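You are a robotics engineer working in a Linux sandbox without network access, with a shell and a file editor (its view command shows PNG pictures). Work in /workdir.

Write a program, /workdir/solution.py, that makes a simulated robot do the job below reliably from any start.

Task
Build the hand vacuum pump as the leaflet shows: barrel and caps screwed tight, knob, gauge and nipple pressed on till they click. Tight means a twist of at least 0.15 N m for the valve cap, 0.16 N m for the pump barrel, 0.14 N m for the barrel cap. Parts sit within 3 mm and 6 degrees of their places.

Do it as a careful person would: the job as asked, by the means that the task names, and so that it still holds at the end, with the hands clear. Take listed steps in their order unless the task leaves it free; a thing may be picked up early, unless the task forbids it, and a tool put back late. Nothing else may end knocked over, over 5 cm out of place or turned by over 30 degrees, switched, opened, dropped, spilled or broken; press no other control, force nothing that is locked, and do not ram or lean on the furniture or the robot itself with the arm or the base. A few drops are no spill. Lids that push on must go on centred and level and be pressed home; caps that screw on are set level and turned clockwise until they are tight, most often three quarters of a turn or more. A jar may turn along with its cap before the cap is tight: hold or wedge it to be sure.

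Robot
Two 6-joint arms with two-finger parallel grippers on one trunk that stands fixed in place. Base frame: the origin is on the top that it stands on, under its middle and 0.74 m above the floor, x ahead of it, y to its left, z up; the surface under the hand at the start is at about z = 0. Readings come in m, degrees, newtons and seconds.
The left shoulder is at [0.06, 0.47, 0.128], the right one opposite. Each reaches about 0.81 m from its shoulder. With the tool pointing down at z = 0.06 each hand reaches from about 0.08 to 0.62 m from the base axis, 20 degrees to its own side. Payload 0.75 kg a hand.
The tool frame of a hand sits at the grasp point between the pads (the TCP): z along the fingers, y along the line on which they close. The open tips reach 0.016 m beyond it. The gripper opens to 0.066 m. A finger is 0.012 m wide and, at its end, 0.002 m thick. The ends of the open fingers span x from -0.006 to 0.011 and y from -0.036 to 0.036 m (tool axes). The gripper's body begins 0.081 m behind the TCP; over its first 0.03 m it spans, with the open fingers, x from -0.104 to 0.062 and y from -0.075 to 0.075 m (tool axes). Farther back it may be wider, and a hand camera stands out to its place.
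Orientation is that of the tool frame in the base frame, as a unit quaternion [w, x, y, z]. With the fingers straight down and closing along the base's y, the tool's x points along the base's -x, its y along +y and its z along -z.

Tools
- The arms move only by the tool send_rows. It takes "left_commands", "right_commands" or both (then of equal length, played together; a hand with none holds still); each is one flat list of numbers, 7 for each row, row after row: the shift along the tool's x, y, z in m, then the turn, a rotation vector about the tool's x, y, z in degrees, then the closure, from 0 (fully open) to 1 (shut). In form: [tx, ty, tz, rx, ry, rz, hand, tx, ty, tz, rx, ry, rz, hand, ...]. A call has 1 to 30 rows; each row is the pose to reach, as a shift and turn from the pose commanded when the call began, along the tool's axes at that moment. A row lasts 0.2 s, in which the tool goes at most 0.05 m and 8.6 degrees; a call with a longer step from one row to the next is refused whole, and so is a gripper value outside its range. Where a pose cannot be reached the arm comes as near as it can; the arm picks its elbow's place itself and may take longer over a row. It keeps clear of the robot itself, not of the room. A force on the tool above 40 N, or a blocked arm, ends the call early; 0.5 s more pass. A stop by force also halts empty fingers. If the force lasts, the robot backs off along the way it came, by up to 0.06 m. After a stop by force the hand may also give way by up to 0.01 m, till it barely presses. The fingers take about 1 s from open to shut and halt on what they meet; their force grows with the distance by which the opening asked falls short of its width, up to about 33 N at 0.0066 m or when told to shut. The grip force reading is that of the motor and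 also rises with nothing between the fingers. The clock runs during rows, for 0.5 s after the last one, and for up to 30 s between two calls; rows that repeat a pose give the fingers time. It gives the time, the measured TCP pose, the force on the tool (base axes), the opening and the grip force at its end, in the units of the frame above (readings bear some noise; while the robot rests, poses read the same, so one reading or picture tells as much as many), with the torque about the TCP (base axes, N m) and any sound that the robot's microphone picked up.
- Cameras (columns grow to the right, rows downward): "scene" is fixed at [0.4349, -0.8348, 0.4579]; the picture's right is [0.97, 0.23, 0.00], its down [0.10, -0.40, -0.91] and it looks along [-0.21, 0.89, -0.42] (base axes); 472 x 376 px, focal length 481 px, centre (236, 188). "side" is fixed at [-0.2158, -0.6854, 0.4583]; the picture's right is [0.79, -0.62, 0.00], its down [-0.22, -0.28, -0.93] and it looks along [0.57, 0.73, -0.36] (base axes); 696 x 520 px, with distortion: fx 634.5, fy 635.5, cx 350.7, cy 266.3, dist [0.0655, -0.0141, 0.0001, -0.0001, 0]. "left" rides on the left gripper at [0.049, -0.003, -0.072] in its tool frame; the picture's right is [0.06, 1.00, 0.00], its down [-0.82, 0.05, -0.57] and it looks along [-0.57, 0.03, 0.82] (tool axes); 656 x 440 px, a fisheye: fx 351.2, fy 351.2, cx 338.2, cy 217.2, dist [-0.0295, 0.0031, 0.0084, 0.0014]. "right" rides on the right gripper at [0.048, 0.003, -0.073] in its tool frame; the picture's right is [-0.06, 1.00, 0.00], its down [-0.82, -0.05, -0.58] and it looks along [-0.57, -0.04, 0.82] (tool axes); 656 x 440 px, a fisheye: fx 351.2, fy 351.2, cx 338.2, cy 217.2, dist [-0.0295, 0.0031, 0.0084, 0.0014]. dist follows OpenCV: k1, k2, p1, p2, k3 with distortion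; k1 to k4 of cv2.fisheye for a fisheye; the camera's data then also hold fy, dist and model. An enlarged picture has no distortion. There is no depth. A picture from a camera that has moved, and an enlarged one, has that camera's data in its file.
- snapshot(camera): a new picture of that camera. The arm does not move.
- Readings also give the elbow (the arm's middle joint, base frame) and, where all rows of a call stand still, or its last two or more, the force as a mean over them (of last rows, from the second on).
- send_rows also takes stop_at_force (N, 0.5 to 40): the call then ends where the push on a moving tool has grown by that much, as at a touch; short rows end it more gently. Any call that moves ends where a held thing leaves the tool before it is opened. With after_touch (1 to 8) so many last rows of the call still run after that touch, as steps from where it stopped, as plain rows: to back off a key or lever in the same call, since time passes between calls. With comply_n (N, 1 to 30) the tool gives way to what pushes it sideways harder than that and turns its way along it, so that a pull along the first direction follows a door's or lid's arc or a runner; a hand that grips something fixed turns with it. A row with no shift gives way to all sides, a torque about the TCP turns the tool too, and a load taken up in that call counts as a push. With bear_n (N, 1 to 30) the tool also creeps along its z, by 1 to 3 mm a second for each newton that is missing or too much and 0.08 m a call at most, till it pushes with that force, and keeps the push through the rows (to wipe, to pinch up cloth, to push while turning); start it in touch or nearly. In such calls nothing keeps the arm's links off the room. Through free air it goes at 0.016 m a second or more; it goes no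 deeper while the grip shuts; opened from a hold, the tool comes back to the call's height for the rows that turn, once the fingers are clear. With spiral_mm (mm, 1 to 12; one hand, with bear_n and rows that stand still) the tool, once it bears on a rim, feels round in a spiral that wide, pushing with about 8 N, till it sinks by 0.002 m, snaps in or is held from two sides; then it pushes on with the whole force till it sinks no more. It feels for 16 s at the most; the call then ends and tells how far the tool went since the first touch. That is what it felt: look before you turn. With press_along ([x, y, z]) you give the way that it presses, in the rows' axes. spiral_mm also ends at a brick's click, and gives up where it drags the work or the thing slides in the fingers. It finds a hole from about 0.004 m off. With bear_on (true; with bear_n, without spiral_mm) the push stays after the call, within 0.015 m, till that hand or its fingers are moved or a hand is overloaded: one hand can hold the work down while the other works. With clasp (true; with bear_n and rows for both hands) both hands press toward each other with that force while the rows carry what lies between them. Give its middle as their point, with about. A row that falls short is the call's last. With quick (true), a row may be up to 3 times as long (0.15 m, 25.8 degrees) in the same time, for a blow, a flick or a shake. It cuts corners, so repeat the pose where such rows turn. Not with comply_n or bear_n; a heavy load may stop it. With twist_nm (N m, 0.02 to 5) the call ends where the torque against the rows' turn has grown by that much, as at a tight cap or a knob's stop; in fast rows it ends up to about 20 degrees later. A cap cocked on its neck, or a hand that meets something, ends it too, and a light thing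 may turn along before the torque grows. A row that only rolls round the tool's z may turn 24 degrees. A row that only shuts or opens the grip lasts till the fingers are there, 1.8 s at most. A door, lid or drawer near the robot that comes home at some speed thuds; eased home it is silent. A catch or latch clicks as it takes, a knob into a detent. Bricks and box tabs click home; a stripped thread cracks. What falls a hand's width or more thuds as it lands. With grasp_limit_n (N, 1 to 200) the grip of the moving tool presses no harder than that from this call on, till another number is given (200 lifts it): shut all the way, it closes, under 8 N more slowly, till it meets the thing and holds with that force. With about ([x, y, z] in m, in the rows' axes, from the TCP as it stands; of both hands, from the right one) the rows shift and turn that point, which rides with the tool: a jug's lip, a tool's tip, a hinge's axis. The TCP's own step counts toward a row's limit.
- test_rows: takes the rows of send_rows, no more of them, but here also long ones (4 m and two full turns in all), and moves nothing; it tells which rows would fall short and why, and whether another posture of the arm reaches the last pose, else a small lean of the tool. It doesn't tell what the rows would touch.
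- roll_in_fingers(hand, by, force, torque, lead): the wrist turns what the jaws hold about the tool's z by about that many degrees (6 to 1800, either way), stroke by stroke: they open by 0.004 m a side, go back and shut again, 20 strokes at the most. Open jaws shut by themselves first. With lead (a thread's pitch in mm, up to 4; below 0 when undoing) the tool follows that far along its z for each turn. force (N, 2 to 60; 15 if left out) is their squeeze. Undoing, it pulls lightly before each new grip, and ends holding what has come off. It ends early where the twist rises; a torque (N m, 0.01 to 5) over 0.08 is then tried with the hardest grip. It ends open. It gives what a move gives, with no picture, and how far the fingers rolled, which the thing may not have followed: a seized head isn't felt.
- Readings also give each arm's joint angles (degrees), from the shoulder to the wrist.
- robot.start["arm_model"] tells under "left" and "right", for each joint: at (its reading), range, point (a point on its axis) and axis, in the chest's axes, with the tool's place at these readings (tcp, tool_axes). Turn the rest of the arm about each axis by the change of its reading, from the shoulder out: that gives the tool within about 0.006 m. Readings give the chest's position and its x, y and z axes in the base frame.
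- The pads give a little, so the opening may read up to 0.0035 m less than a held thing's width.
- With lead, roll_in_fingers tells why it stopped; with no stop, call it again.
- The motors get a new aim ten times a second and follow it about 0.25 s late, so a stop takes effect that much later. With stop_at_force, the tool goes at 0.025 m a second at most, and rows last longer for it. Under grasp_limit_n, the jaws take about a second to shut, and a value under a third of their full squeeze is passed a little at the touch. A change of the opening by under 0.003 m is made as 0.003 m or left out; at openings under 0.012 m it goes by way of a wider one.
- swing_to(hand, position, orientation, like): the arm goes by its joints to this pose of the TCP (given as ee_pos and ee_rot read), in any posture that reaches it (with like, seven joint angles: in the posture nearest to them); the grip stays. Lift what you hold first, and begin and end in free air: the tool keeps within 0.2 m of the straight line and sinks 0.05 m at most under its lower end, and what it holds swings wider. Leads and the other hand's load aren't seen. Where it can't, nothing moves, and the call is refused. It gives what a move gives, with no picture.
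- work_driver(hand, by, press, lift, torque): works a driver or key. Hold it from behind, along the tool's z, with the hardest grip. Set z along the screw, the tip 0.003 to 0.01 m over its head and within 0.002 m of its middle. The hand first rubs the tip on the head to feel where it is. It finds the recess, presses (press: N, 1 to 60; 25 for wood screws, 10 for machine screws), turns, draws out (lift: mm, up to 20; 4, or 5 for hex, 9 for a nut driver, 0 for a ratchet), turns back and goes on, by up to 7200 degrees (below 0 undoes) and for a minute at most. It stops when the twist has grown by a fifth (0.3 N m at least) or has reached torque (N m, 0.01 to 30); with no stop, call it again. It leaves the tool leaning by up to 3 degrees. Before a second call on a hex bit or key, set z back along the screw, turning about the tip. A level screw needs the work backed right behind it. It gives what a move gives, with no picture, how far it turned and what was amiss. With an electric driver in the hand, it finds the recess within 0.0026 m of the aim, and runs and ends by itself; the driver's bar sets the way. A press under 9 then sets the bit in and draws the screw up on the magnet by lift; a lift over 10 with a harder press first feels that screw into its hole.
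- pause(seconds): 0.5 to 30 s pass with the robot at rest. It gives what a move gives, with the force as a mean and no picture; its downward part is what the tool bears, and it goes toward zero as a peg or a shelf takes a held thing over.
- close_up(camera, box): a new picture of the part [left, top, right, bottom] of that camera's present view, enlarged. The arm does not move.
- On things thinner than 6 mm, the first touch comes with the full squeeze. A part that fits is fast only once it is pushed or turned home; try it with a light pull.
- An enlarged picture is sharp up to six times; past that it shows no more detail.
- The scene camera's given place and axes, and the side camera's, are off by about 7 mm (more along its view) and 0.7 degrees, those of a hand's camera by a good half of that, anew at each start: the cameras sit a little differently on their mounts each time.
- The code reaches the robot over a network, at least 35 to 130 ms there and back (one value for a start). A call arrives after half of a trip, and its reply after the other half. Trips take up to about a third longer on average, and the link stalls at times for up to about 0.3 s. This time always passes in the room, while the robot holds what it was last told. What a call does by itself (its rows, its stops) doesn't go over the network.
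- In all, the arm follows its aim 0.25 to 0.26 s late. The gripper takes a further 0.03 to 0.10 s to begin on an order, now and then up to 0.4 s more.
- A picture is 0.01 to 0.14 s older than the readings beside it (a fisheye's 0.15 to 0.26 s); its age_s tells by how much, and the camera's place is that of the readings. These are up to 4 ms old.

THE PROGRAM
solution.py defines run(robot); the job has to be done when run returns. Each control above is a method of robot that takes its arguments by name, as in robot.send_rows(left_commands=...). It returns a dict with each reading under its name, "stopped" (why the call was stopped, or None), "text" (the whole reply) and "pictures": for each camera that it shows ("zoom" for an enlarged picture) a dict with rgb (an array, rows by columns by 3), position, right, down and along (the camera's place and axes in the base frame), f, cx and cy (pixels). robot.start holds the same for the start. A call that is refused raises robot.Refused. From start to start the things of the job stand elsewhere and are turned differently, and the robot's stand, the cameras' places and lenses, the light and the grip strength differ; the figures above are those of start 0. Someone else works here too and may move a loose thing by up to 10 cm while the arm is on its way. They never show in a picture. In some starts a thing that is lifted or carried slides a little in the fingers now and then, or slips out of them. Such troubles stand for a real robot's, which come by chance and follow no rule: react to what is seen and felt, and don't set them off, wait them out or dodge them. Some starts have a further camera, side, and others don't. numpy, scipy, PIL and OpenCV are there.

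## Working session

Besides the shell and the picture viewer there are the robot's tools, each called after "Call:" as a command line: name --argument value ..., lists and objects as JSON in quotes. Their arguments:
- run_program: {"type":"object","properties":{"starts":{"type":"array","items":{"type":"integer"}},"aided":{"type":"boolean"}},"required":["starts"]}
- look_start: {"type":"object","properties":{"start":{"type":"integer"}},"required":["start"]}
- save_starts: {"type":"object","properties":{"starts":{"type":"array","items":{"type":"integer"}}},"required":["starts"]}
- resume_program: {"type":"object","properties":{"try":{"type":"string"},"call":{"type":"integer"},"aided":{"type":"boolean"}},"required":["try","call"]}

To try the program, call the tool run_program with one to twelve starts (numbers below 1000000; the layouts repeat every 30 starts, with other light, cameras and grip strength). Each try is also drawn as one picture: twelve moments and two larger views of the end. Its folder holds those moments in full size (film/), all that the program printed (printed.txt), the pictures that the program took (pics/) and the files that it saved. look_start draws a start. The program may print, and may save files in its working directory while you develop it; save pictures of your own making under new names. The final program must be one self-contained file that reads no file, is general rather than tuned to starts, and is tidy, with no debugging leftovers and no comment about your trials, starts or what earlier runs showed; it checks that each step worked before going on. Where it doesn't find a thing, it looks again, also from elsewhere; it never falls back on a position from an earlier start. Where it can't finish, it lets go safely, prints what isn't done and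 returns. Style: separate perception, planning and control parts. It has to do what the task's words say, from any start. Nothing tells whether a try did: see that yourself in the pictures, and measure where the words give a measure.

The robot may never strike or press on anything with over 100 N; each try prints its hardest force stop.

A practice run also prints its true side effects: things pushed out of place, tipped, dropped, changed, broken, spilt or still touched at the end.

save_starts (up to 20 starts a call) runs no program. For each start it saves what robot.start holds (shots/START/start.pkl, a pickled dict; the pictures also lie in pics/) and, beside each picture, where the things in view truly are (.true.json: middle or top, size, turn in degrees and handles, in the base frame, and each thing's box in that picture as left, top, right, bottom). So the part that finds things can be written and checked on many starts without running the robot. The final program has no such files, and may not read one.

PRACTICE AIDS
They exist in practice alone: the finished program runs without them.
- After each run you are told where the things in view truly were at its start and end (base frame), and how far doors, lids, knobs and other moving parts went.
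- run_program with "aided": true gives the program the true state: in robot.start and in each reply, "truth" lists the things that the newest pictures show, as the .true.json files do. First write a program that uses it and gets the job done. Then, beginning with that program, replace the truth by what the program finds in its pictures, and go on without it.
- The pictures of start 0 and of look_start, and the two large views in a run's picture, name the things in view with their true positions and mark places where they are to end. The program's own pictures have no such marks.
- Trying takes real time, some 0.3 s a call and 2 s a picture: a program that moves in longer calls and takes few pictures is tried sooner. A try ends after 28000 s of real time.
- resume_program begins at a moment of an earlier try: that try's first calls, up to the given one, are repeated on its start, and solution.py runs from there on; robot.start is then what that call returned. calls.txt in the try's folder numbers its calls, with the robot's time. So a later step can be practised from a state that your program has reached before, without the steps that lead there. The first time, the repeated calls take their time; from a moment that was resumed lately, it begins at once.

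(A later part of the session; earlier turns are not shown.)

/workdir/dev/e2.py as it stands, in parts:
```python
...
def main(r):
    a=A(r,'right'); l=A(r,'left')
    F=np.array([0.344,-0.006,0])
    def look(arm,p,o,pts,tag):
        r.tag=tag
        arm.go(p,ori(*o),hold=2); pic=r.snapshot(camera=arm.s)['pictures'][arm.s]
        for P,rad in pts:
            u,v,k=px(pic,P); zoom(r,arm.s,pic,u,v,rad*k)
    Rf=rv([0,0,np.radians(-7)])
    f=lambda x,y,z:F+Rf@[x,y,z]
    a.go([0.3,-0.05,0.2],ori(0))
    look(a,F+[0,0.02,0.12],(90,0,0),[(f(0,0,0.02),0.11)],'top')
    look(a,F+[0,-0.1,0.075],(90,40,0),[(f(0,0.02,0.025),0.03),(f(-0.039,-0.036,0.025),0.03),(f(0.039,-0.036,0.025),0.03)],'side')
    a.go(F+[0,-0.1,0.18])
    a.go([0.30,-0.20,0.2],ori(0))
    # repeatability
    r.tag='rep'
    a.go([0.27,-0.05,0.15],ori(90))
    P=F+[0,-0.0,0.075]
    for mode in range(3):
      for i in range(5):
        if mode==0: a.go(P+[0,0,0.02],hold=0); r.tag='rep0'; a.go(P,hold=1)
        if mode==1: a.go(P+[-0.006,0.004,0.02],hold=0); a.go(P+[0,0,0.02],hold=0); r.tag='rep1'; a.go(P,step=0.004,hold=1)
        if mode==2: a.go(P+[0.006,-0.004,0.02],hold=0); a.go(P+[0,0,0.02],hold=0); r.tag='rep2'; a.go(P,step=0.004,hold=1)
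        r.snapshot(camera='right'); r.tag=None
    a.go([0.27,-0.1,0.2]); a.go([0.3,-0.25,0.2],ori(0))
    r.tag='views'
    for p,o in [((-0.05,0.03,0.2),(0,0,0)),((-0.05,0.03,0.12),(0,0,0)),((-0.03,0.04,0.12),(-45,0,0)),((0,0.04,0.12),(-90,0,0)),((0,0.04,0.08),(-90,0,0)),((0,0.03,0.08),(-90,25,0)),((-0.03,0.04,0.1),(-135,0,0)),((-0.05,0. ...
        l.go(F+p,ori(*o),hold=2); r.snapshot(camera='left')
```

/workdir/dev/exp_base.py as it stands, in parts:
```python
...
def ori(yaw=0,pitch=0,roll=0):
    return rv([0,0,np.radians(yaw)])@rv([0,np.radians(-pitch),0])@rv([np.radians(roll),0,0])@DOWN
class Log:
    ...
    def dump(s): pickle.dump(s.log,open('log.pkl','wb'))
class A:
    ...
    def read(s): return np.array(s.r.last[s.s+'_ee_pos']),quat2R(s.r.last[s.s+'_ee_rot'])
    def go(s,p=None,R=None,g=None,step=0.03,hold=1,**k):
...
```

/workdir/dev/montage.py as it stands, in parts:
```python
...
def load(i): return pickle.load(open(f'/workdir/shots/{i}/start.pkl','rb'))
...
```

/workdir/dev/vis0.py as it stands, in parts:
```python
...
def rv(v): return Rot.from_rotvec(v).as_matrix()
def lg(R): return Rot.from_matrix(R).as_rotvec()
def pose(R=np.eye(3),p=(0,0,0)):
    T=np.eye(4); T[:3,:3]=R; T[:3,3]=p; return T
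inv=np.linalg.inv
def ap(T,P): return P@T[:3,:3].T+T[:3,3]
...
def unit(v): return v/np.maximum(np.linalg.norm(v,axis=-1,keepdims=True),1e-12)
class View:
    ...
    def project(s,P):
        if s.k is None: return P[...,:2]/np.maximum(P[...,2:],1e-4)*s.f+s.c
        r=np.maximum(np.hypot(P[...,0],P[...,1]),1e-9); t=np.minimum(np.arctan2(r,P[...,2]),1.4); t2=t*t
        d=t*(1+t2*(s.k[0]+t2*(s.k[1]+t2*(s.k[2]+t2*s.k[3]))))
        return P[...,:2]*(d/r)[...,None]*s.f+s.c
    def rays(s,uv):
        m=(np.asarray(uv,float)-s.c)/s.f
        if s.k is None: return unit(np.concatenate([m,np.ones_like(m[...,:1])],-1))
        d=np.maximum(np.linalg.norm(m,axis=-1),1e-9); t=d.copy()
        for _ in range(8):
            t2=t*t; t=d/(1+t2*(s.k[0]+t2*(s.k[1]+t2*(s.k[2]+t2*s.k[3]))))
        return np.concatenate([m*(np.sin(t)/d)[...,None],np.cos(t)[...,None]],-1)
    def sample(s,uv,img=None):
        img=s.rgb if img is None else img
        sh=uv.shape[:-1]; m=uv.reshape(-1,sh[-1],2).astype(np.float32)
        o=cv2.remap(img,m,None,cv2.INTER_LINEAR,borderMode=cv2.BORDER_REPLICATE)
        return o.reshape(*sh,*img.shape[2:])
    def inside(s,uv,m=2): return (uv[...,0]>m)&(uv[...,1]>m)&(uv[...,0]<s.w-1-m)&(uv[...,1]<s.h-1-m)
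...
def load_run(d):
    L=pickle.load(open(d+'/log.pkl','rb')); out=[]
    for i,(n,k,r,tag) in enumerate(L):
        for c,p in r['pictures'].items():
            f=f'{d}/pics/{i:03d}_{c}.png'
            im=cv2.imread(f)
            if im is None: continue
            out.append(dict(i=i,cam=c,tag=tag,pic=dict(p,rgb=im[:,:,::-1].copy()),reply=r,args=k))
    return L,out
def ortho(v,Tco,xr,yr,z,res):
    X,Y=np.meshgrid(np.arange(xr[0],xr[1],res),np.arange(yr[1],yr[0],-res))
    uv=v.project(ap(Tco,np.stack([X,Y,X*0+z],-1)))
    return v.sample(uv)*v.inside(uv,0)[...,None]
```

View /workdir/dev/img/a.png

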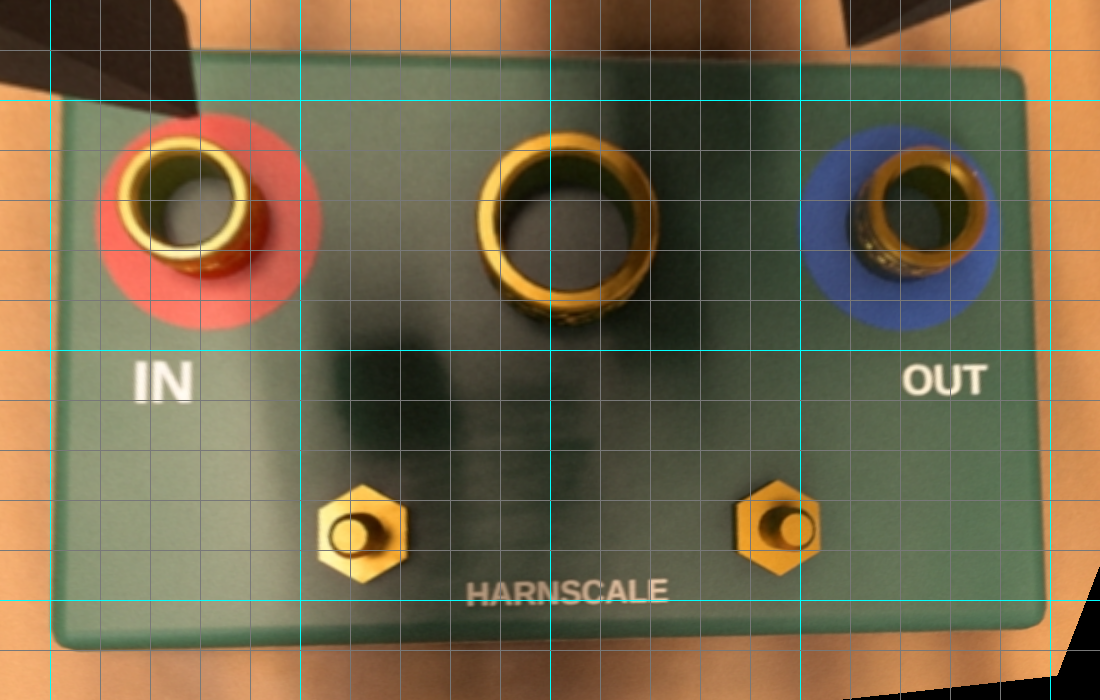

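```bash
cd /workdir; df -h /workdir | tail -1; du -sh runs; cat >> dev/vis0.py <<'E'

cv2.setLogLevel(0)
def edges(P,Tn,O,tag):
    return dict(P=P,T=Tn,O=O,tag=np.full(len(P),tag,dtype=object))
def join(es):
    es=[e for e in es if len(e['P'])]
    if not es: return dict(P=np.zeros((0,3)),T=np.zeros((0,3)),O=np.zeros((0,3)),tag=np.zeros(0,object))
    return {k:np.concatenate([e[k] for e in es]) for k in es[0]}
def pick(e,m): return {k:v[m] for k,v in e.items()}
def circle(r,z,tag,step=0.0015,c=(0,0),sign=1):
    a=np.linspace(0,2*np.pi,max(16,int(2*np.pi*r/step)),endpoint=False); u=np.stack([np.cos(a),np.sin(a),0*a],1)
    return edges(u*r+[c[0],c[1],z],np.cross([0,0,1],u),u*sign,tag)
def line(a,b,out,tag,step=0.0015):
    a,b=np.array(a,float),np.array(b,float); n=max(1,int(np.linalg.norm(b-a)/step)); f=(np.arange(n)+.5)[:,None]/n
    return edges(a+f*(b-a),np.tile(unit(b-a),(n,1)),np.tile(out,(n,1)).astype(float),tag)
class Lathe:
    """profile: (r, z, material of the band above), bottom to top"""
    def __init__(s,profile,marks=(),at=(0,0,0)):
        s.r=np.array([p[0] for p in profile])/1000; s.z=np.array([p[1] for p in profile])/1000; s.mat=[p[2] for p in profile]
        s.marks=marks; s.at=np.array(at,float)
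    def hides(s,P,eye,margin=-0.0002):
        P=P-s.at; D=eye-s.at-P
        k=np.diff(s.z)>1e-6; z0,z1=s.z[:-1][k]-margin,s.z[1:][k]+margin
        b=(np.diff(s.r)[k]/np.diff(s.z)[k]); a=s.r[:-1][k]+margin-b*s.z[:-1][k]
        dz=np.where(abs(D[:,2:])<1e-9,1e-9,D[:,2:]); ta,tb=(z0-P[:,2:])/dz,(z1-P[:,2:])/dz
        t0,t1=np.clip(np.minimum(ta,tb),0,1),np.clip(np.maximum(ta,tb),0,1)
        r0=a+b*P[:,2:]; dr=b*dz
        A=(D[:,:2]**2).sum(1)[:,None]-dr**2; B=(P[:,:2]*D[:,:2]).sum(1)[:,None]-r0*dr; C=(P[:,:2]**2).sum(1)[:,None]-r0**2
        tm=np.clip(-B/np.where(abs(A)<1e-12,1e-12,A),t0,t1)
        f=np.min([A*t*t+2*B*t+C for t in(t0,t1,tm)],0)
        return ((f<0)&(t1>t0)).any(1)
    def outline(s,eye,step=0.001):
        e=eye-s.at; out=[]; rho=np.hypot(*e[:2]); az=np.arctan2(e[1],e[0])
        N=np.vstack([[0,-1],unit(np.stack([np.diff(s.z),-np.diff(s.r)],1)),[0,1]])
        for i,(r,z) in enumerate(zip(s.r,s.z)):
            c=circle(r,z,None,step); u=c['O']; d=e-c['P']; dr=(d*u).sum(1)
            f0,f1=N[i,0]*dr+N[i,1]*d[:,2]>0,N[i+1,0]*dr+N[i+1,1]*d[:,2]>0
            n=N[i]+N[i+1]; c['O']=u*n[0]+[0,0,n[1]]
            c['tag'][:]=np.where(f1,s.mat[i],s.mat[max(i-1,0)])
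            if N[i,0]*N[i+1,1]-N[i,1]*N[i+1,0]>0: out.append(pick(c,f0!=f1))
            if i+1<len(s.r) and N[i+1,0]>1e-3:
                nr,nz=N[i+1]; q=(r-nz*(e[2]-z)/nr)/max(rho,1e-9)
                if abs(q)<1:
                    for sg in(1,-1):
                        a=az+sg*np.arccos(q); u=np.array([np.cos(a),np.sin(a),0])
                        out.append(line(u*r+[0,0,z],u*s.r[i+1]+[0,0,s.z[i+1]],u*nr+[0,0,nz],s.mat[i],step))
        for r,z,tag in s.marks: out.append(circle(abs(r)/1000,z/1000,tag,step,sign=np.sign(r)))
        o=join(out); o['P']=o['P']+s.at
        return pick(o,~s.hides(o['P'],eye))
G0=dict(H=18.,fil=3.,px=69.,py=24.,ring=21.,pr=11.5,ph=12.,pi=8.,cy=24.,cr=16.5,ch=16.,ci=12.5,sx=40.,sy=-36.,hex=9.8,hexh=6.,sr=4.,sh=18.,cham=1.)
class Foot:
    def __init__(s,g):
        s.g=g; H=g['H']; c=g['cham']
        boss=lambda r,h,ri,x,y,t:Lathe([(r,0,'b'+t),(r,h-c,'b'+t),(r-c,h,'b'+t)],[(-ri,h-c*0,'bore'+t)],np.array([x,y,H])/1000)
        s.solids=[boss(g['pr'],g['ph'],g['pi'],sx*g['px'],g['py'],'p') for sx in(-1,1)]+[boss(g['cr'],g['ch'],g['ci'],0,g['cy'],'c')]
        s.solids+=[Lathe([(g['sr'],g['hexh'],'pin'),(g['sr'],g['sh']-1.2,'pin'),(g['sr']-1.2,g['sh'],'pin')],[],np.array([sx*g['sx'],g['sy'],H])/1000) for sx in(-1,1)]
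    def outline(s,eye):
        g={k:v/1000 for k,v in s.g.items()}; H=g['H']; f=g['fil']; out=[]
        for u,hw,hl in(([1,0,0],.098,.059),([-1,0,0],.098,.059),([0,1,0],.059,.098),([0,-1,0],.059,.098)):
            u=np.array(u,float); t=np.cross([0,0,1],u); top=eye@u<hw
            z=H-f if top else f; d=np.array([eye@u-(hw-f),eye[2]-z]); a=np.arctan2(d[1],d[0])-np.arccos(f/np.hypot(*d))
            n=u*np.cos(a)+[0,0,np.sin(a)]; m=u*(hw-f)+[0,0,z]+n*f
            out.append(line(m-t*(hl-.006),m+t*(hl-.006),n,'green' if top else 'greenlow',0.002))
        out+=[circle(g['ring'],H,'red',c=(-g['px'],g['py'])),circle(g['ring'],H,'blue',c=(g['px'],g['py']))]
        for sx in(-1,1):
            c=np.array([sx*g['sx'],g['sy'],H+g['hexh']])
            for k in range(6):
                a=np.radians(60*k); n=np.array([np.cos(a),np.sin(a),0]); t=np.cross([0,0,1],n); m=c+n*g['hex']*.866
                if (eye-m)@n<0: out.append(line(m-t*g['hex']*.4,m+t*g['hex']*.4,n,'hex'))
        out+=[b.outline(eye) for b in s.solids]
        o=join(out)
        return pick(o,~np.any([b.hides(o['P'],eye) for b in s.solids],0))
def normals(v,T,e):
    P=ap(T,e['P']); uv=v.project(P); R=T[:3,:3]
    t=unit(v.project(P+1e-4*e['T']@R.T)-uv); n=np.stack([t[:,1],-t[:,0]],1)
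    n*=np.sign(((v.project(P+1e-4*e['O']@R.T)-uv)*n).sum(1)+1e-12)[:,None]
    g=np.stack([((v.project(P+1e-5*R[:,k])-uv)*n).sum(1)/1e-5 for k in range(3)],1)
    return uv,n,np.hstack([g,np.cross(e['P'],g)]),P[:,2]>0.01
def ramp(x,a,b): return np.clip((x-a)/(b-a),0,1)
def material(tag,c):
    r,g,b=np.moveaxis(c,-1,0); s=r+g+b+24
    if tag.startswith('green'): return ramp((g-r)/s,-0.03,0.0)*ramp((g-b)/s,-0.04,0)
    if tag=='red': return ramp((r-2*g+b)/s,0.08,0.16)*ramp((r-b)/s,0.05,0.1)
    if tag=='blue': return ramp((b-g)/s,0.02,0.06)*ramp((b-r)/s,0.02,0.06)
    if tag in('bp','bc','pin','hex'): return ramp((g-b)/s,0.12,0.2)*ramp((r-g)/s,-0.03,0.02)
    return None
def measure(v,uv,n,tag,L):
    s=np.arange(-L-3,L+3.01,0.5); t=np.stack([-n[:,1],n[:,0]],1)
    pts=uv[:,None]+s[None,:,None]*n[:,None]
    c=sum(v.sample(pts+k*t[:,None]) for k in(-1,0,1))/3
    ci,co=c[:,2:-10],c[:,10:-2]; d=co-ci
    g=np.linalg.norm(c[:,8:-4]-c[:,4:-8],axis=2); s=s[6:-6]
    w=g/(g+8+0.1*(ci+co).mean(2))
    for k in set(tag):
        m=tag==k; a=material(k,ci[m])
        if a is not None: w[m]*=a*(1-0.9*material(k,co[m]))
    pk=(g[:,1:-1]>=g[:,:-2])&(g[:,1:-1]>g[:,2:])
    off=s[1:-1]+0.25*(g[:,:-2]-g[:,2:])/np.minimum(g[:,:-2]-2*g[:,1:-1]+g[:,2:],-1e-6)
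    w=w[:,1:-1]*pk*(co[:,1:-1].max(2)>SKIPDARK)
    return np.where(pk,off,0),w**2
SKIPDARK=0
def fit(v,body,T0,sig,Ls=(24,12,6,3,2),block=None):
    T=T0.copy(); I0=np.diag(1/np.array(sig)**2) if np.ndim(sig)==1 else sig
    for L in Ls:
        e=body.outline(inv(T)[:3,3]); uv,n,J,ok=normals(v,T,e); ok&=v.inside(uv,4)
        if block is not None: ok&=~block(ap(T,e['P']),uv)
        e,uv,n,J=pick(e,ok),uv[ok],n[ok],J[ok]
        if len(uv)<5: return T,None
        off,w=measure(v,uv,n,e['tag'],L)
        D=inv(T0)@T; x0=np.r_[D[:3,3],lg(D[:3,:3])]; x=np.zeros(6)
        for sg in np.geomspace(L/2,L/4,5):
            k=w*np.exp(-.5*((off-(J@x)[:,None])/sg)**2); tot=k.sum(1); d=(k*off).sum(1)/(tot+1e-9); a=tot/(tot+0.05)
            W=a/(2*sg)**2; Hs=J.T@(J*W[:,None])+I0; x=np.linalg.solve(Hs,J.T@(W*d)-I0@x0)
        T=T@pose(rv(x[3:]),x[:3])
    return T,dict(e=e,uv=uv,n=n,J=J,res=d-J@x,d=d,a=a,H=Hs,pix=uv+n*d[:,None])
def draw(v,infos,scale=2):
    im=cv2.resize(np.clip(v.rgb,0,255).astype(np.uint8)[:,:,::-1],None,fx=scale,fy=scale,interpolation=cv2.INTER_CUBIC).copy()
    for info in infos:
        if info is None: continue
        for p,a in zip(info['uv'],info['a']):
            cv2.circle(im,tuple(np.round((p+.5)*scale-.5).astype(int).tolist()),1,(0,255,0) if a>.5 else (255,0,255),-1)
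    return im
E
cat > dev/b2.py <<'E'
import sys; sys.path.insert(0,'dev')
from vis0 import *
import vis0
np.set_printoptions(precision=1,suppress=True,linewidth=200,floatmode='fixed',sign=' ')
V=load_run('runs/005_start10')[1]+load_run('runs/006_start10')[1]
V=[x for x in V if x['cam'] in('left','right','zoom') and x['i']>0 and x['tag']!='fingers']
W=pose(rv([0,0,np.radians(-7)]),[0.344,-0.006,0]); F=Foot(G0); out=[]; ims=[]
for x in V:
    v=View(x['pic']); 
    if x['cam']=='zoom' and x['tag']=='side': continue
    T,info=fit(v,F,inv(v.T)@W,[.015]*3+[.06]*3,(48,32,24,12,6,3,2))
    E=inv(v.T)@W@inv(T); tc=v.T@E@inv(v.T)
    print(x['i'],x['cam'],int(info['a'].sum()),len(info['a']),round(float(np.sqrt(np.average(info['res']**2,weights=info['a']))),2),((v.T@E)[:3,3]-v.T[:3,3])*1000,np.degrees(lg(tc[:3,:3])))
    out.append((x,T)); ims.append(cv2.resize(draw(v,[info],1),(656,440)))
pickle.dump(out,open('dev/foot_views.pkl','wb'))
cv2.imwrite('dev/img/a.png',np.vstack([np.hstack([ims[i] for i in r]) for r in([1,4],[5,13])]))
E
python3 dev/b2.py
```

```text
/dev/vda        252G  1.7G   80G   2% /
73M	runs
78 right 102 922 0.59 [-8.2 -8.4 -0.1] [ 6.7 -6.0 -4.7]
80 right 126 639 0.48 [-21.5  13.7 -15.7] [ 2.4  2.8 -1.9]
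82 right 346 1069 0.46 [ -6.7 -24.6 -28.6] [ 3.5  0.5 -0.6]
92 right 164 980 0.34 [  3.4 -24.7  32.3] [ 1.2  4.8  7.1]
94 right 56 1063 0.61 [ -1.3   9.0 -39.3] [-2.8 -0.9  4.3]
3 right 451 860 0.53 [-4.7  0.5  3.2] [ 0.9  1.6  0.2]
4 zoom 489 1083 0.55 [-4.1 -1.6  2.9] [ 1.3  1.6  0.4]
18 right 225 979 0.56 [-6.9 13.7  9.7] [-2.3  0.4 -1.2]
21 right 218 990 0.61 [-4.0  5.0  2.6] [-0.7  1.8  0.9]
24 right 222 988 0.59 [-5.4  5.0  8.1] [ 0.3  0.8 -0.4]
31 right 226 990 0.62 [-1.4  3.8  3.1] [-0.5  1.7  0.9]
59 right 243 989 0.57 [-3.4 14.2  4.8] [-4.1  2.3  0.5]
83 left 48 931 0.57 [-13.8 -14.5 -29.9] [ 2.4 -1.0  1.8]
85 left 477 1028 0.5 [  0.4   3.8  24.2] [-2.9  1.0  4.0]
```

View /workdir/dev/img/a.png

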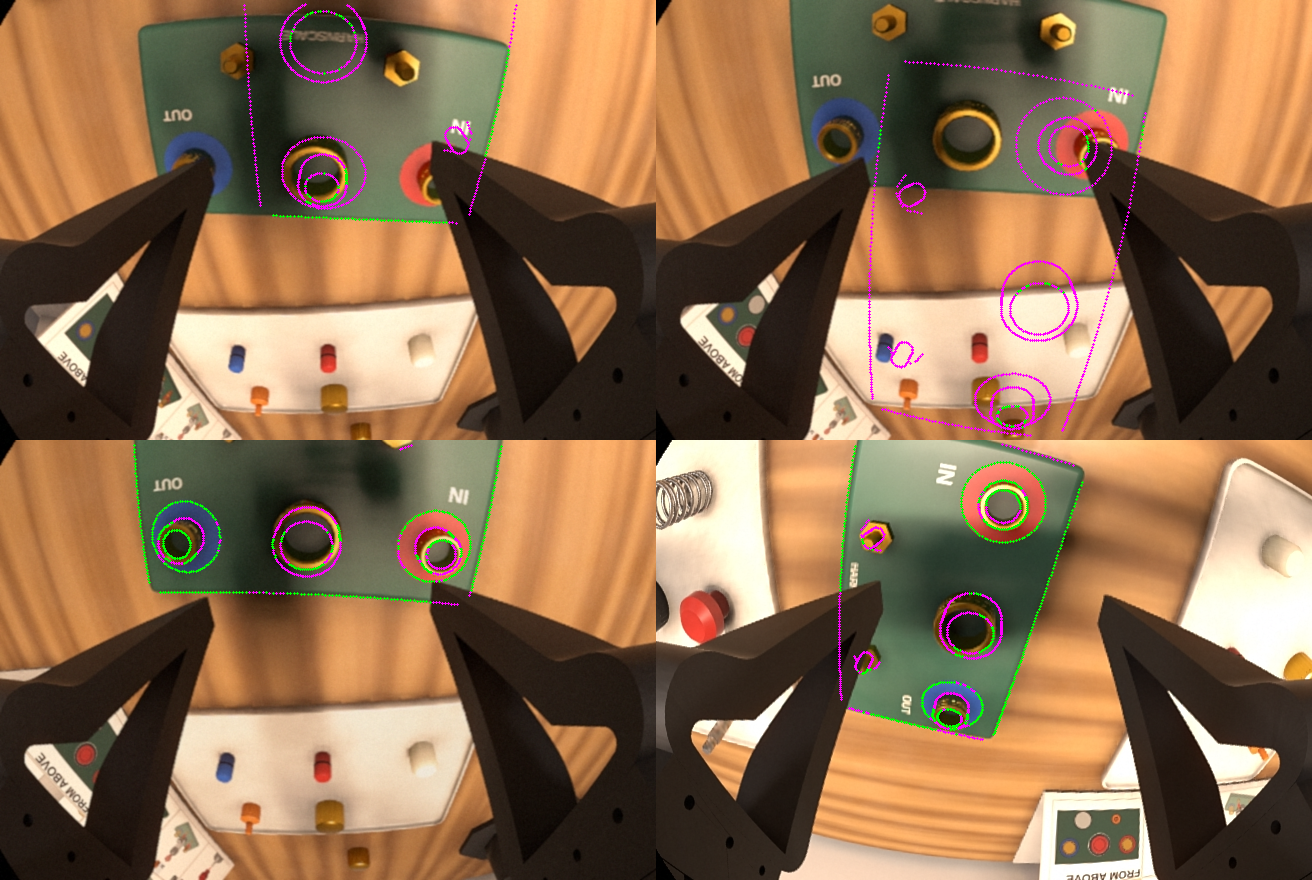

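```bash
cd /workdir; python3 - <<'E'
s=open('dev/vis0.py').read()
s=s.replace("""L=pickle.load(open(d+'/log.pkl','rb')); out=[]
""","""L=pickle.load(open(d+'/log.pkl','rb')); out=[]; files={c:sorted(glob.glob(f'{d}/pics/*_{c}.png')) for c in('left','right','scene','side','zoom')}
""").replace("""f=f'{d}/pics/{i:03d}_{c}.png'
""","""f=files[c].pop(0)
""")
open('dev/vis0.py','w').write(s)
E
ls runs/006_start10/pics/*.png | wc -l
cat >> dev/b2.py <<'E'
def refine(out,g,names,make,Ls=(6,3,2)):
    S=np.zeros((len(names),len(names))); b=np.zeros(len(names)); new=[]; tot=[];
    for x,T in out:
        v=View(x['pic']); T,info=fit(v,make(g),T,[.015]*3+[.06]*3,Ls); new.append((x,T))
        eye=inv(T)[:3,3]; D=[]
        from scipy.spatial import cKDTree
        for k in names:
            e2=make(dict(g,**{k:g[k]+0.02})).outline(eye); i=cKDTree(e2['P']).query(info['e']['P'])[1]
            ok=np.linalg.norm(e2['P'][i]-info['e']['P'],axis=1)<0.0008
            D.append(np.clip(((v.project(ap(T,e2['P'][i]))-info['uv'])*info['n']).sum(1)/0.02*ok,-20,20))
        D=np.array(D).T; J=info['J']; w=info['a']; r=info['res']
        Q=np.linalg.solve(J.T@(J*w[:,None]),J.T@(D*w[:,None])); Dp=D-J@Q
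        S+=Dp.T@(Dp*w[:,None]); b+=Dp.T@(w*r); tot.append([w.sum(),np.sqrt(np.average(r**2,weights=w))])
    d=np.linalg.solve(S+np.eye(len(b))*5,b); print(np.mean(tot,0).round(3).tolist())
    return new,dict(g,**{k:round(float(g[k]+dd),2) for k,dd in zip(names,d)})
g=dict(G0)
out=[o for o in out if not (o[0]['tag'] or '').startswith('rep')]
for it in range(10):
    out,g=refine(out,g,[k for k in g if k not in('cham',)],Foot,(16,10,8) if it<3 else (6,4) if it<6 else (3,2.5))
    if it%3==0: print(g)
pickle.dump((out,g),open('dev/foot_views.pkl','wb'))
ims=[]
for i in [1,4,5,18]:
    x,T=out[i]; v=View(x['pic']); T,info=fit(v,Foot(g),T,[.015]*3+[.06]*3,(3,2)); ims.append(draw(v,[info],1)[:300])
cv2.imwrite('dev/img/a.png',np.vstack([np.hstack(ims[:2]),np.hstack(ims[2:])]))
E
sed -i 's/^    print(x\[/    if 0: print(x[/' dev/b2.py; time python3 dev/b2.py
```

```text
36
[658.547, 1.516]
{'H': 18.0, 'fil': 3.81, 'px': 68.8, 'py': 24.09, 'ring': 21.32, 'pr': 11.23, 'ph': 12.51, 'pi': 8.39, 'cy': 21.77, 'cr': 16.4, 'ch': 15.98, 'ci': 12.84, 'sx': 39.5, 'sy': -36.21, 'hex': 9.5, 'hexh': 6.84, 'sr': 4.58, 'sh': 17.94, 'cham': 1.0}
[706.894, 1.196]
[718.08, 1.033]
[658.71, 0.685]
{'H': 19.14, 'fil': 4.53, 'px': 68.64, 'py': 23.65, 'ring': 21.27, 'pr': 11.44, 'ph': 13.07, 'pi': 8.74, 'cy': 19.75, 'cr': 16.64, 'ch': 15.32, 'ci': 13.04, 'sx': 39.15, 'sy': -36.59, 'hex': 9.09, 'hexh': 7.98, 'sr': 5.08, 'sh': 17.4, 'cham': 1.0}
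[662.311, 0.637]
[664.315, 0.623]
[610.356, 0.532]
{'H': 15.56, 'fil': 5.46, 'px': 68.32, 'py': 23.19, 'ring': 21.17, 'pr': 11.59, 'ph': 13.06, 'pi': 8.72, 'cy': 19.27, 'cr': 16.62, 'ch': 15.15, 'ci': 13.01, 'sx': 39.02, 'sy': -36.62, 'hex': 8.81, 'hexh': 8.15, 'sr': 4.52, 'sh': 17.73, 'cham': 1.0}
[580.412, 0.528]
[598.851, 0.507]
[609.911, 0.491]
{'H': 15.06, 'fil': 5.44, 'px': 68.32, 'py': 23.24, 'ring': 21.16, 'pr': 11.54, 'ph': 13.28, 'pi': 8.88, 'cy': 19.29, 'cr': 16.61, 'ch': 15.22, 'ci': 13.17, 'sx': 38.89, 'sy': -36.62, 'hex': 8.86, 'hexh': 8.1, 'sr': 4.11, 'sh': 18.21, 'cham': 1.0}
real	1m3.259s
user	1m1.303s
sys	0m0.860s
```

View /workdir/dev/img/a.png

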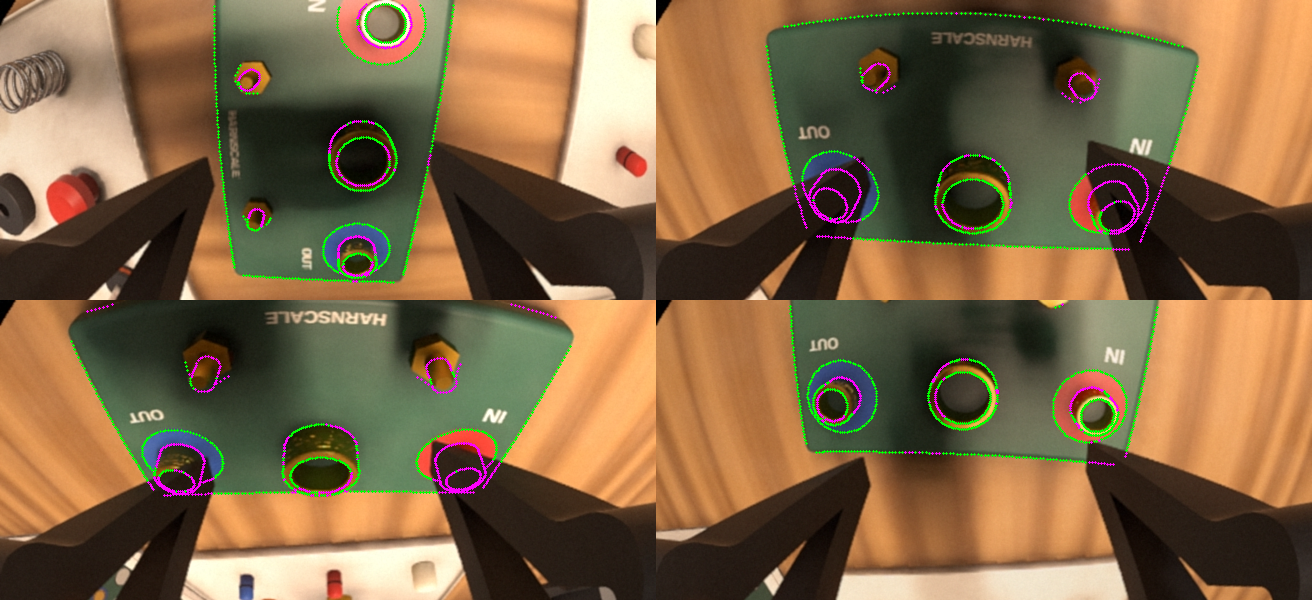

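```bash
cd /workdir; python3 - <<'E'
s=open('dev/e2.py').read()
head=s[:s.index("    a.go([0.3,-0.05,0.2],ori(0))")]
body='''
    a.go([0.3,-0.05,0.2],ori(0)); 
    FP=[(f(0,0.019,0.025),0.028),(f(-0.039,-0.036,0.025),0.022),(f(0.039,-0.036,0.025),0.022),(f(-0.068,0.023,0.022),0.028),(f(0.068,0.023,0.022),0.028)]
    a.go([0.2,-0.05,0.2],ori(0))
    look(a,[0.17,-0.01,0.05],(0,45,0),FP[1:2]+FP[3:4]+[(f(-0.09,-0.05,0.01),0.025)],'foot')
    a.go([0.17,-0.05,0.15]); a.go([0.25,-0.05,0.15],ori(0))
    look(a,[0.28,-0.02,0.07],(0,0,0),FP[0:4],'foot')
    look(a,[0.34,-0.04,0.08],(90,0,0),FP[0:3],'foot')
    a.go([0.3,-0.1,0.2],ori(0))
    B=dict(spring=(0.27,-0.182,0.025,0.034),piston=(0.446,-0.182,0.041,0.05),barrel=(0.446,-0.278,0.049,0.062),bcap=(0.358,-0.278,0.014,0.036),knob=(0.358,-0.182,0.021,0.032),gauge=(0.27,-0.278,0.019,0.032))
    S=lambda *n:[(B[k][:3],B[k][3]) for k in n]
    a.go([0.15,-0.12,0.2],ori(0))
    look(a,[0.2,-0.10,0.05],(-35,45,0),S('spring','piston','knob','gauge'),'partsR')
    a.go([0.2,-0.1,0.2]); a.go([0.25,-0.36,0.2],ori(0))
    look(a,[0.30,-0.39,0.07],(45,40,0),S('barrel','bcap','gauge'),'partsR')
    a.go([0.3,-0.39,0.2]); a.go([0.3,-0.25,0.2],ori(0))
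    look(a,[0.30,-0.23,0.15],(0,0,0),S(*B),'partsR')
    a.go([0.3,-0.25,0.25])
    B=dict(filter=(0.267,0.214,0.017,0.024),inlet=(0.355,0.213,0.017,0.02),outlet=(0.443,0.212,0.017,0.02),cap=(0.356,0.309,0.019,0.028),nipple=(0.444,0.308,0.021,0.026))
    l.go([0.2,0.12,0.2],ori(0))
    look(l,[0.25,0.12,0.05],(40,45,0),S(*B),'partsL')
    l.go([0.25,0.12,0.2]); l.go([0.3,0.26,0.2],ori(0))
    look(l,[0.32,0.26,0.12],(0,0,0),S(*B),'partsL')
'''
open('dev/e4.py','w').write(head+body)
E
cat dev/exp_base.py dev/e4.py > solution.py
```

```text
(no output)
```

Call:
run_program --starts '[10]'

```text
start 10: the program ran to its end; ended at 49 s after 63 calls; force stops 0; side effects: none; picture: runs/008_start10/film.png
truly, at the start (base frame, m): pump foot middle [0.344, -0.006, 0.018], turned -7.0 degrees; air filter middle [0.267, 0.214, 0.017], turned -91.0 degrees; inlet valve middle [0.355, 0.213, 0.017], turned -91.0 degrees; outlet valve middle [0.443, 0.212, 0.017], turned -91.0 degrees; piston spring middle [0.27, -0.182, 0.025], turned -90.0 degrees; piston middle [0.446, -0.182, 0.041], turned -90.0 degrees; valve cap middle [0.326, 0.462, 0.015], turned -173.0 degrees; valve cap middle [0.356, 0.309, 0.019], turned -91.0 degrees; pump barrel middle [0.446, -0.278, 0.049], turned -90.0 degrees; barrel cap middle [0.358, -0.278, 0.014], turned -90.0 degrees; pump knob middle [0.358, -0.182, 0.021], turned -90.0 degrees; vacuum gauge middle [0.27, -0.278, 0.019], turned -90.0 degrees; hose nipple middle [0.444, 0.308, 0.021], turned -91.0 degrees; pump barrel tray middle [0.37, -0.23, 0.006], turned -90.0 degrees; pump valve tray middle [0.368, 0.261, 0.006], turned -91.0 degrees; hand pump leaflet middle [0.627, 0.31, 0.133], turned -90.0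 degrees
truly, at the end (base frame, m): pump foot middle [0.344, -0.006, 0.018], turned -7.0 degrees; air filter middle [0.267, 0.214, 0.017], turned -91.0 degrees; inlet valve middle [0.355, 0.213, 0.017], turned -91.0 degrees; outlet valve middle [0.443, 0.212, 0.017], turned -91.0 degrees; piston spring middle [0.27, -0.182, 0.025], turned -90.0 degrees; piston middle [0.446, -0.182, 0.041], turned -90.0 degrees; valve cap middle [0.326, 0.462, 0.015], turned -173.0 degrees; valve cap middle [0.356, 0.309, 0.019], turned -91.0 degrees; pump barrel middle [0.446, -0.278, 0.049], turned -90.0 degrees; barrel cap middle [0.358, -0.278, 0.014], turned -90.0 degrees; pump knob middle [0.358, -0.182, 0.021], turned -90.0 degrees; vacuum gauge middle [0.27, -0.278, 0.019], turned -90.0 degrees; hose nipple middle [0.444, 0.308, 0.021], turned -91.0 degrees; pump valve tray middle [0.368, 0.261, 0.006], turned -91.0 degrees; pump barrel tray middle [0.37, -0.23, 0.006], turned -90.0 degrees; hand pump leaflet middle [0.627, 0.31, 0.133], turned -90.0 degrees
```

```bash
cd /workdir; python3 -c "
import cv2,glob,numpy as np
fs=sorted(glob.glob('runs/008_start10/pics/*zoom*.png')); print(len(fs))
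ims=[cv2.resize(cv2.imread(f)[::-1,::-1],(220,220),interpolation=cv2.INTER_AREA) for f in fs]
for i,m in enumerate(ims): cv2.putText(m,str(i),(3,20),0,.7,(255,255,0),2)
ims+=[ims[0]*0]*(35-len(ims))
cv2.imwrite('dev/img/a.png',np.vstack([np.hstack(ims[r*7:r*7+7]) for r in range(5)]))
"
```

```text
33
```

View /workdir/dev/img/a.png

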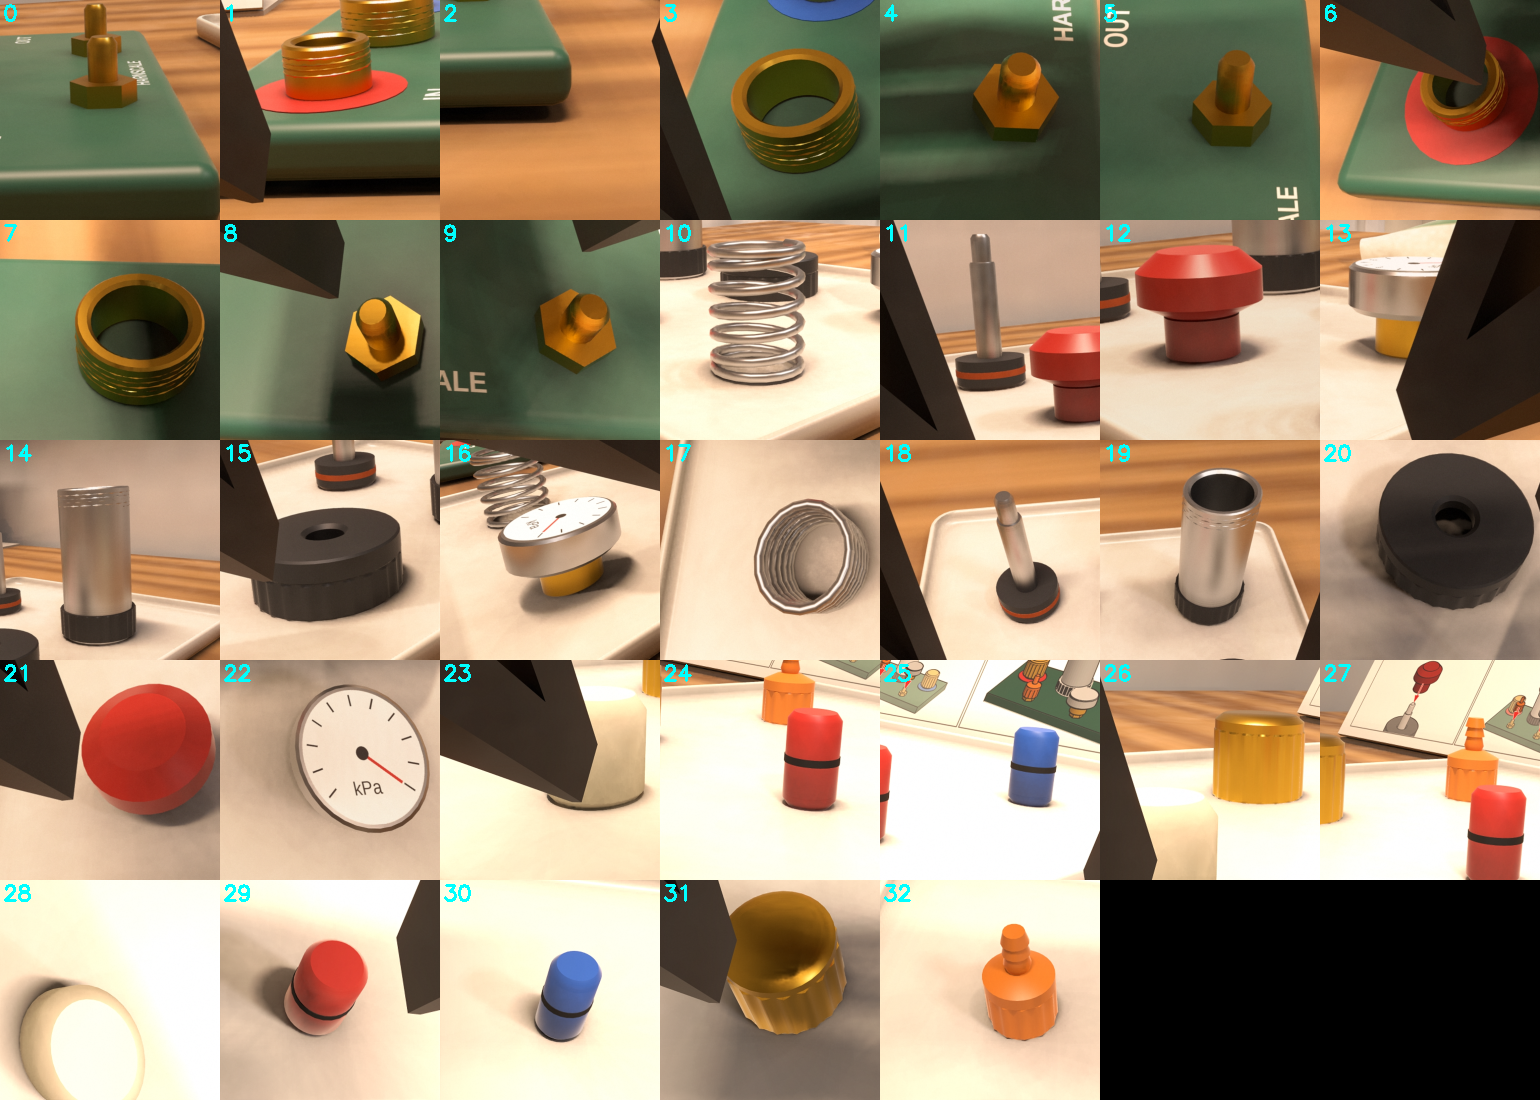

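```bash
cd /workdir; cat > dev/b3.py <<'E'
import sys; sys.path.insert(0,'dev')
from vis0 import *
V=load_run('runs/008_start10')[1]
Z=[x for x in V if x['cam']=='zoom']
POS=dict(spring=(0.27,-0.182),piston=(0.446,-0.182),barrel=(0.446,-0.278),bcap=(0.358,-0.278),knob=(0.358,-0.182),gauge=(0.27,-0.278),filter=(0.267,0.214),inlet=(0.355,0.213),outlet=(0.443,0.212),cap=(0.356,0.309),nipple=(0.444,0.308))
# zoom index, part, clicked (flipped 220px) axis bottom and top
C=[(10,'spring',(97,150),(97,24),42),(11,'piston',(110,164),(101,15),73),(12,'knob',(103,134),(99,27),34),(16,'gauge',(134,140),(119,80),29),(14,'barrel',(99,195),(94,49),90),(15,'bcap',(109,152),(102,92),20),(24,'inlet',(150,143),(154,52),26),(26,'cap',(159,136),(159,55),29),(27,'nipple',(152,136),(156,58),35),(23,'filter',(158,130),(158,30),26)]
ims=[]
for i,n,b,t,h in C:
    v=View(Z[i]['pic']); rb,rt=[v.rays(655-(np.array(p)+.5)*656/220) for p in(b,t)]
    up=v.T[2,:3]; A=np.stack([-rb,rt],1); d=np.linalg.lstsq(A,up*h/1000,rcond=None)[0]
    P0=rb*d[0]; ax=unit(rt*d[1]-P0); X=unit(np.cross(P0,ax)); T=pose(np.stack([X,ax,np.cross(X,ax)],1),P0)
    S=max(h*1.35,66 if n=='bcap' else 50)/1000; res=S/380
    o=ortho(v,T,(-S/2,S/2),(h/2000-S/2,h/2000+S/2),0,res).astype(np.uint8)[:380,:380,::-1].copy()
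    st=5 if h<50 else 10
    for k in range(-100,101,st):
        x=int(round(190+k/1000/res)); y=int(round(190-(k-h/2)/1000/res)); o2=o.copy()
        cv2.line(o2,(x,0),(x,380),(255,200,0),1); cv2.line(o2,(0,y),(380,y),(255,200,0),1); o=cv2.addWeighted(o,.6,o2,.4,0)
        if k%10==0: cv2.putText(o,str(k),(0,y-1),0,.35,(255,0,0),1); cv2.putText(o,str(k),(x,378),0,.35,(255,0,0),1)
    ims.append(o)
cv2.imwrite('dev/img/a.png',np.vstack([np.hstack(ims[:5]),np.hstack(ims[5:])]))
E
python3 dev/b3.py
```

```text
(no output)
```

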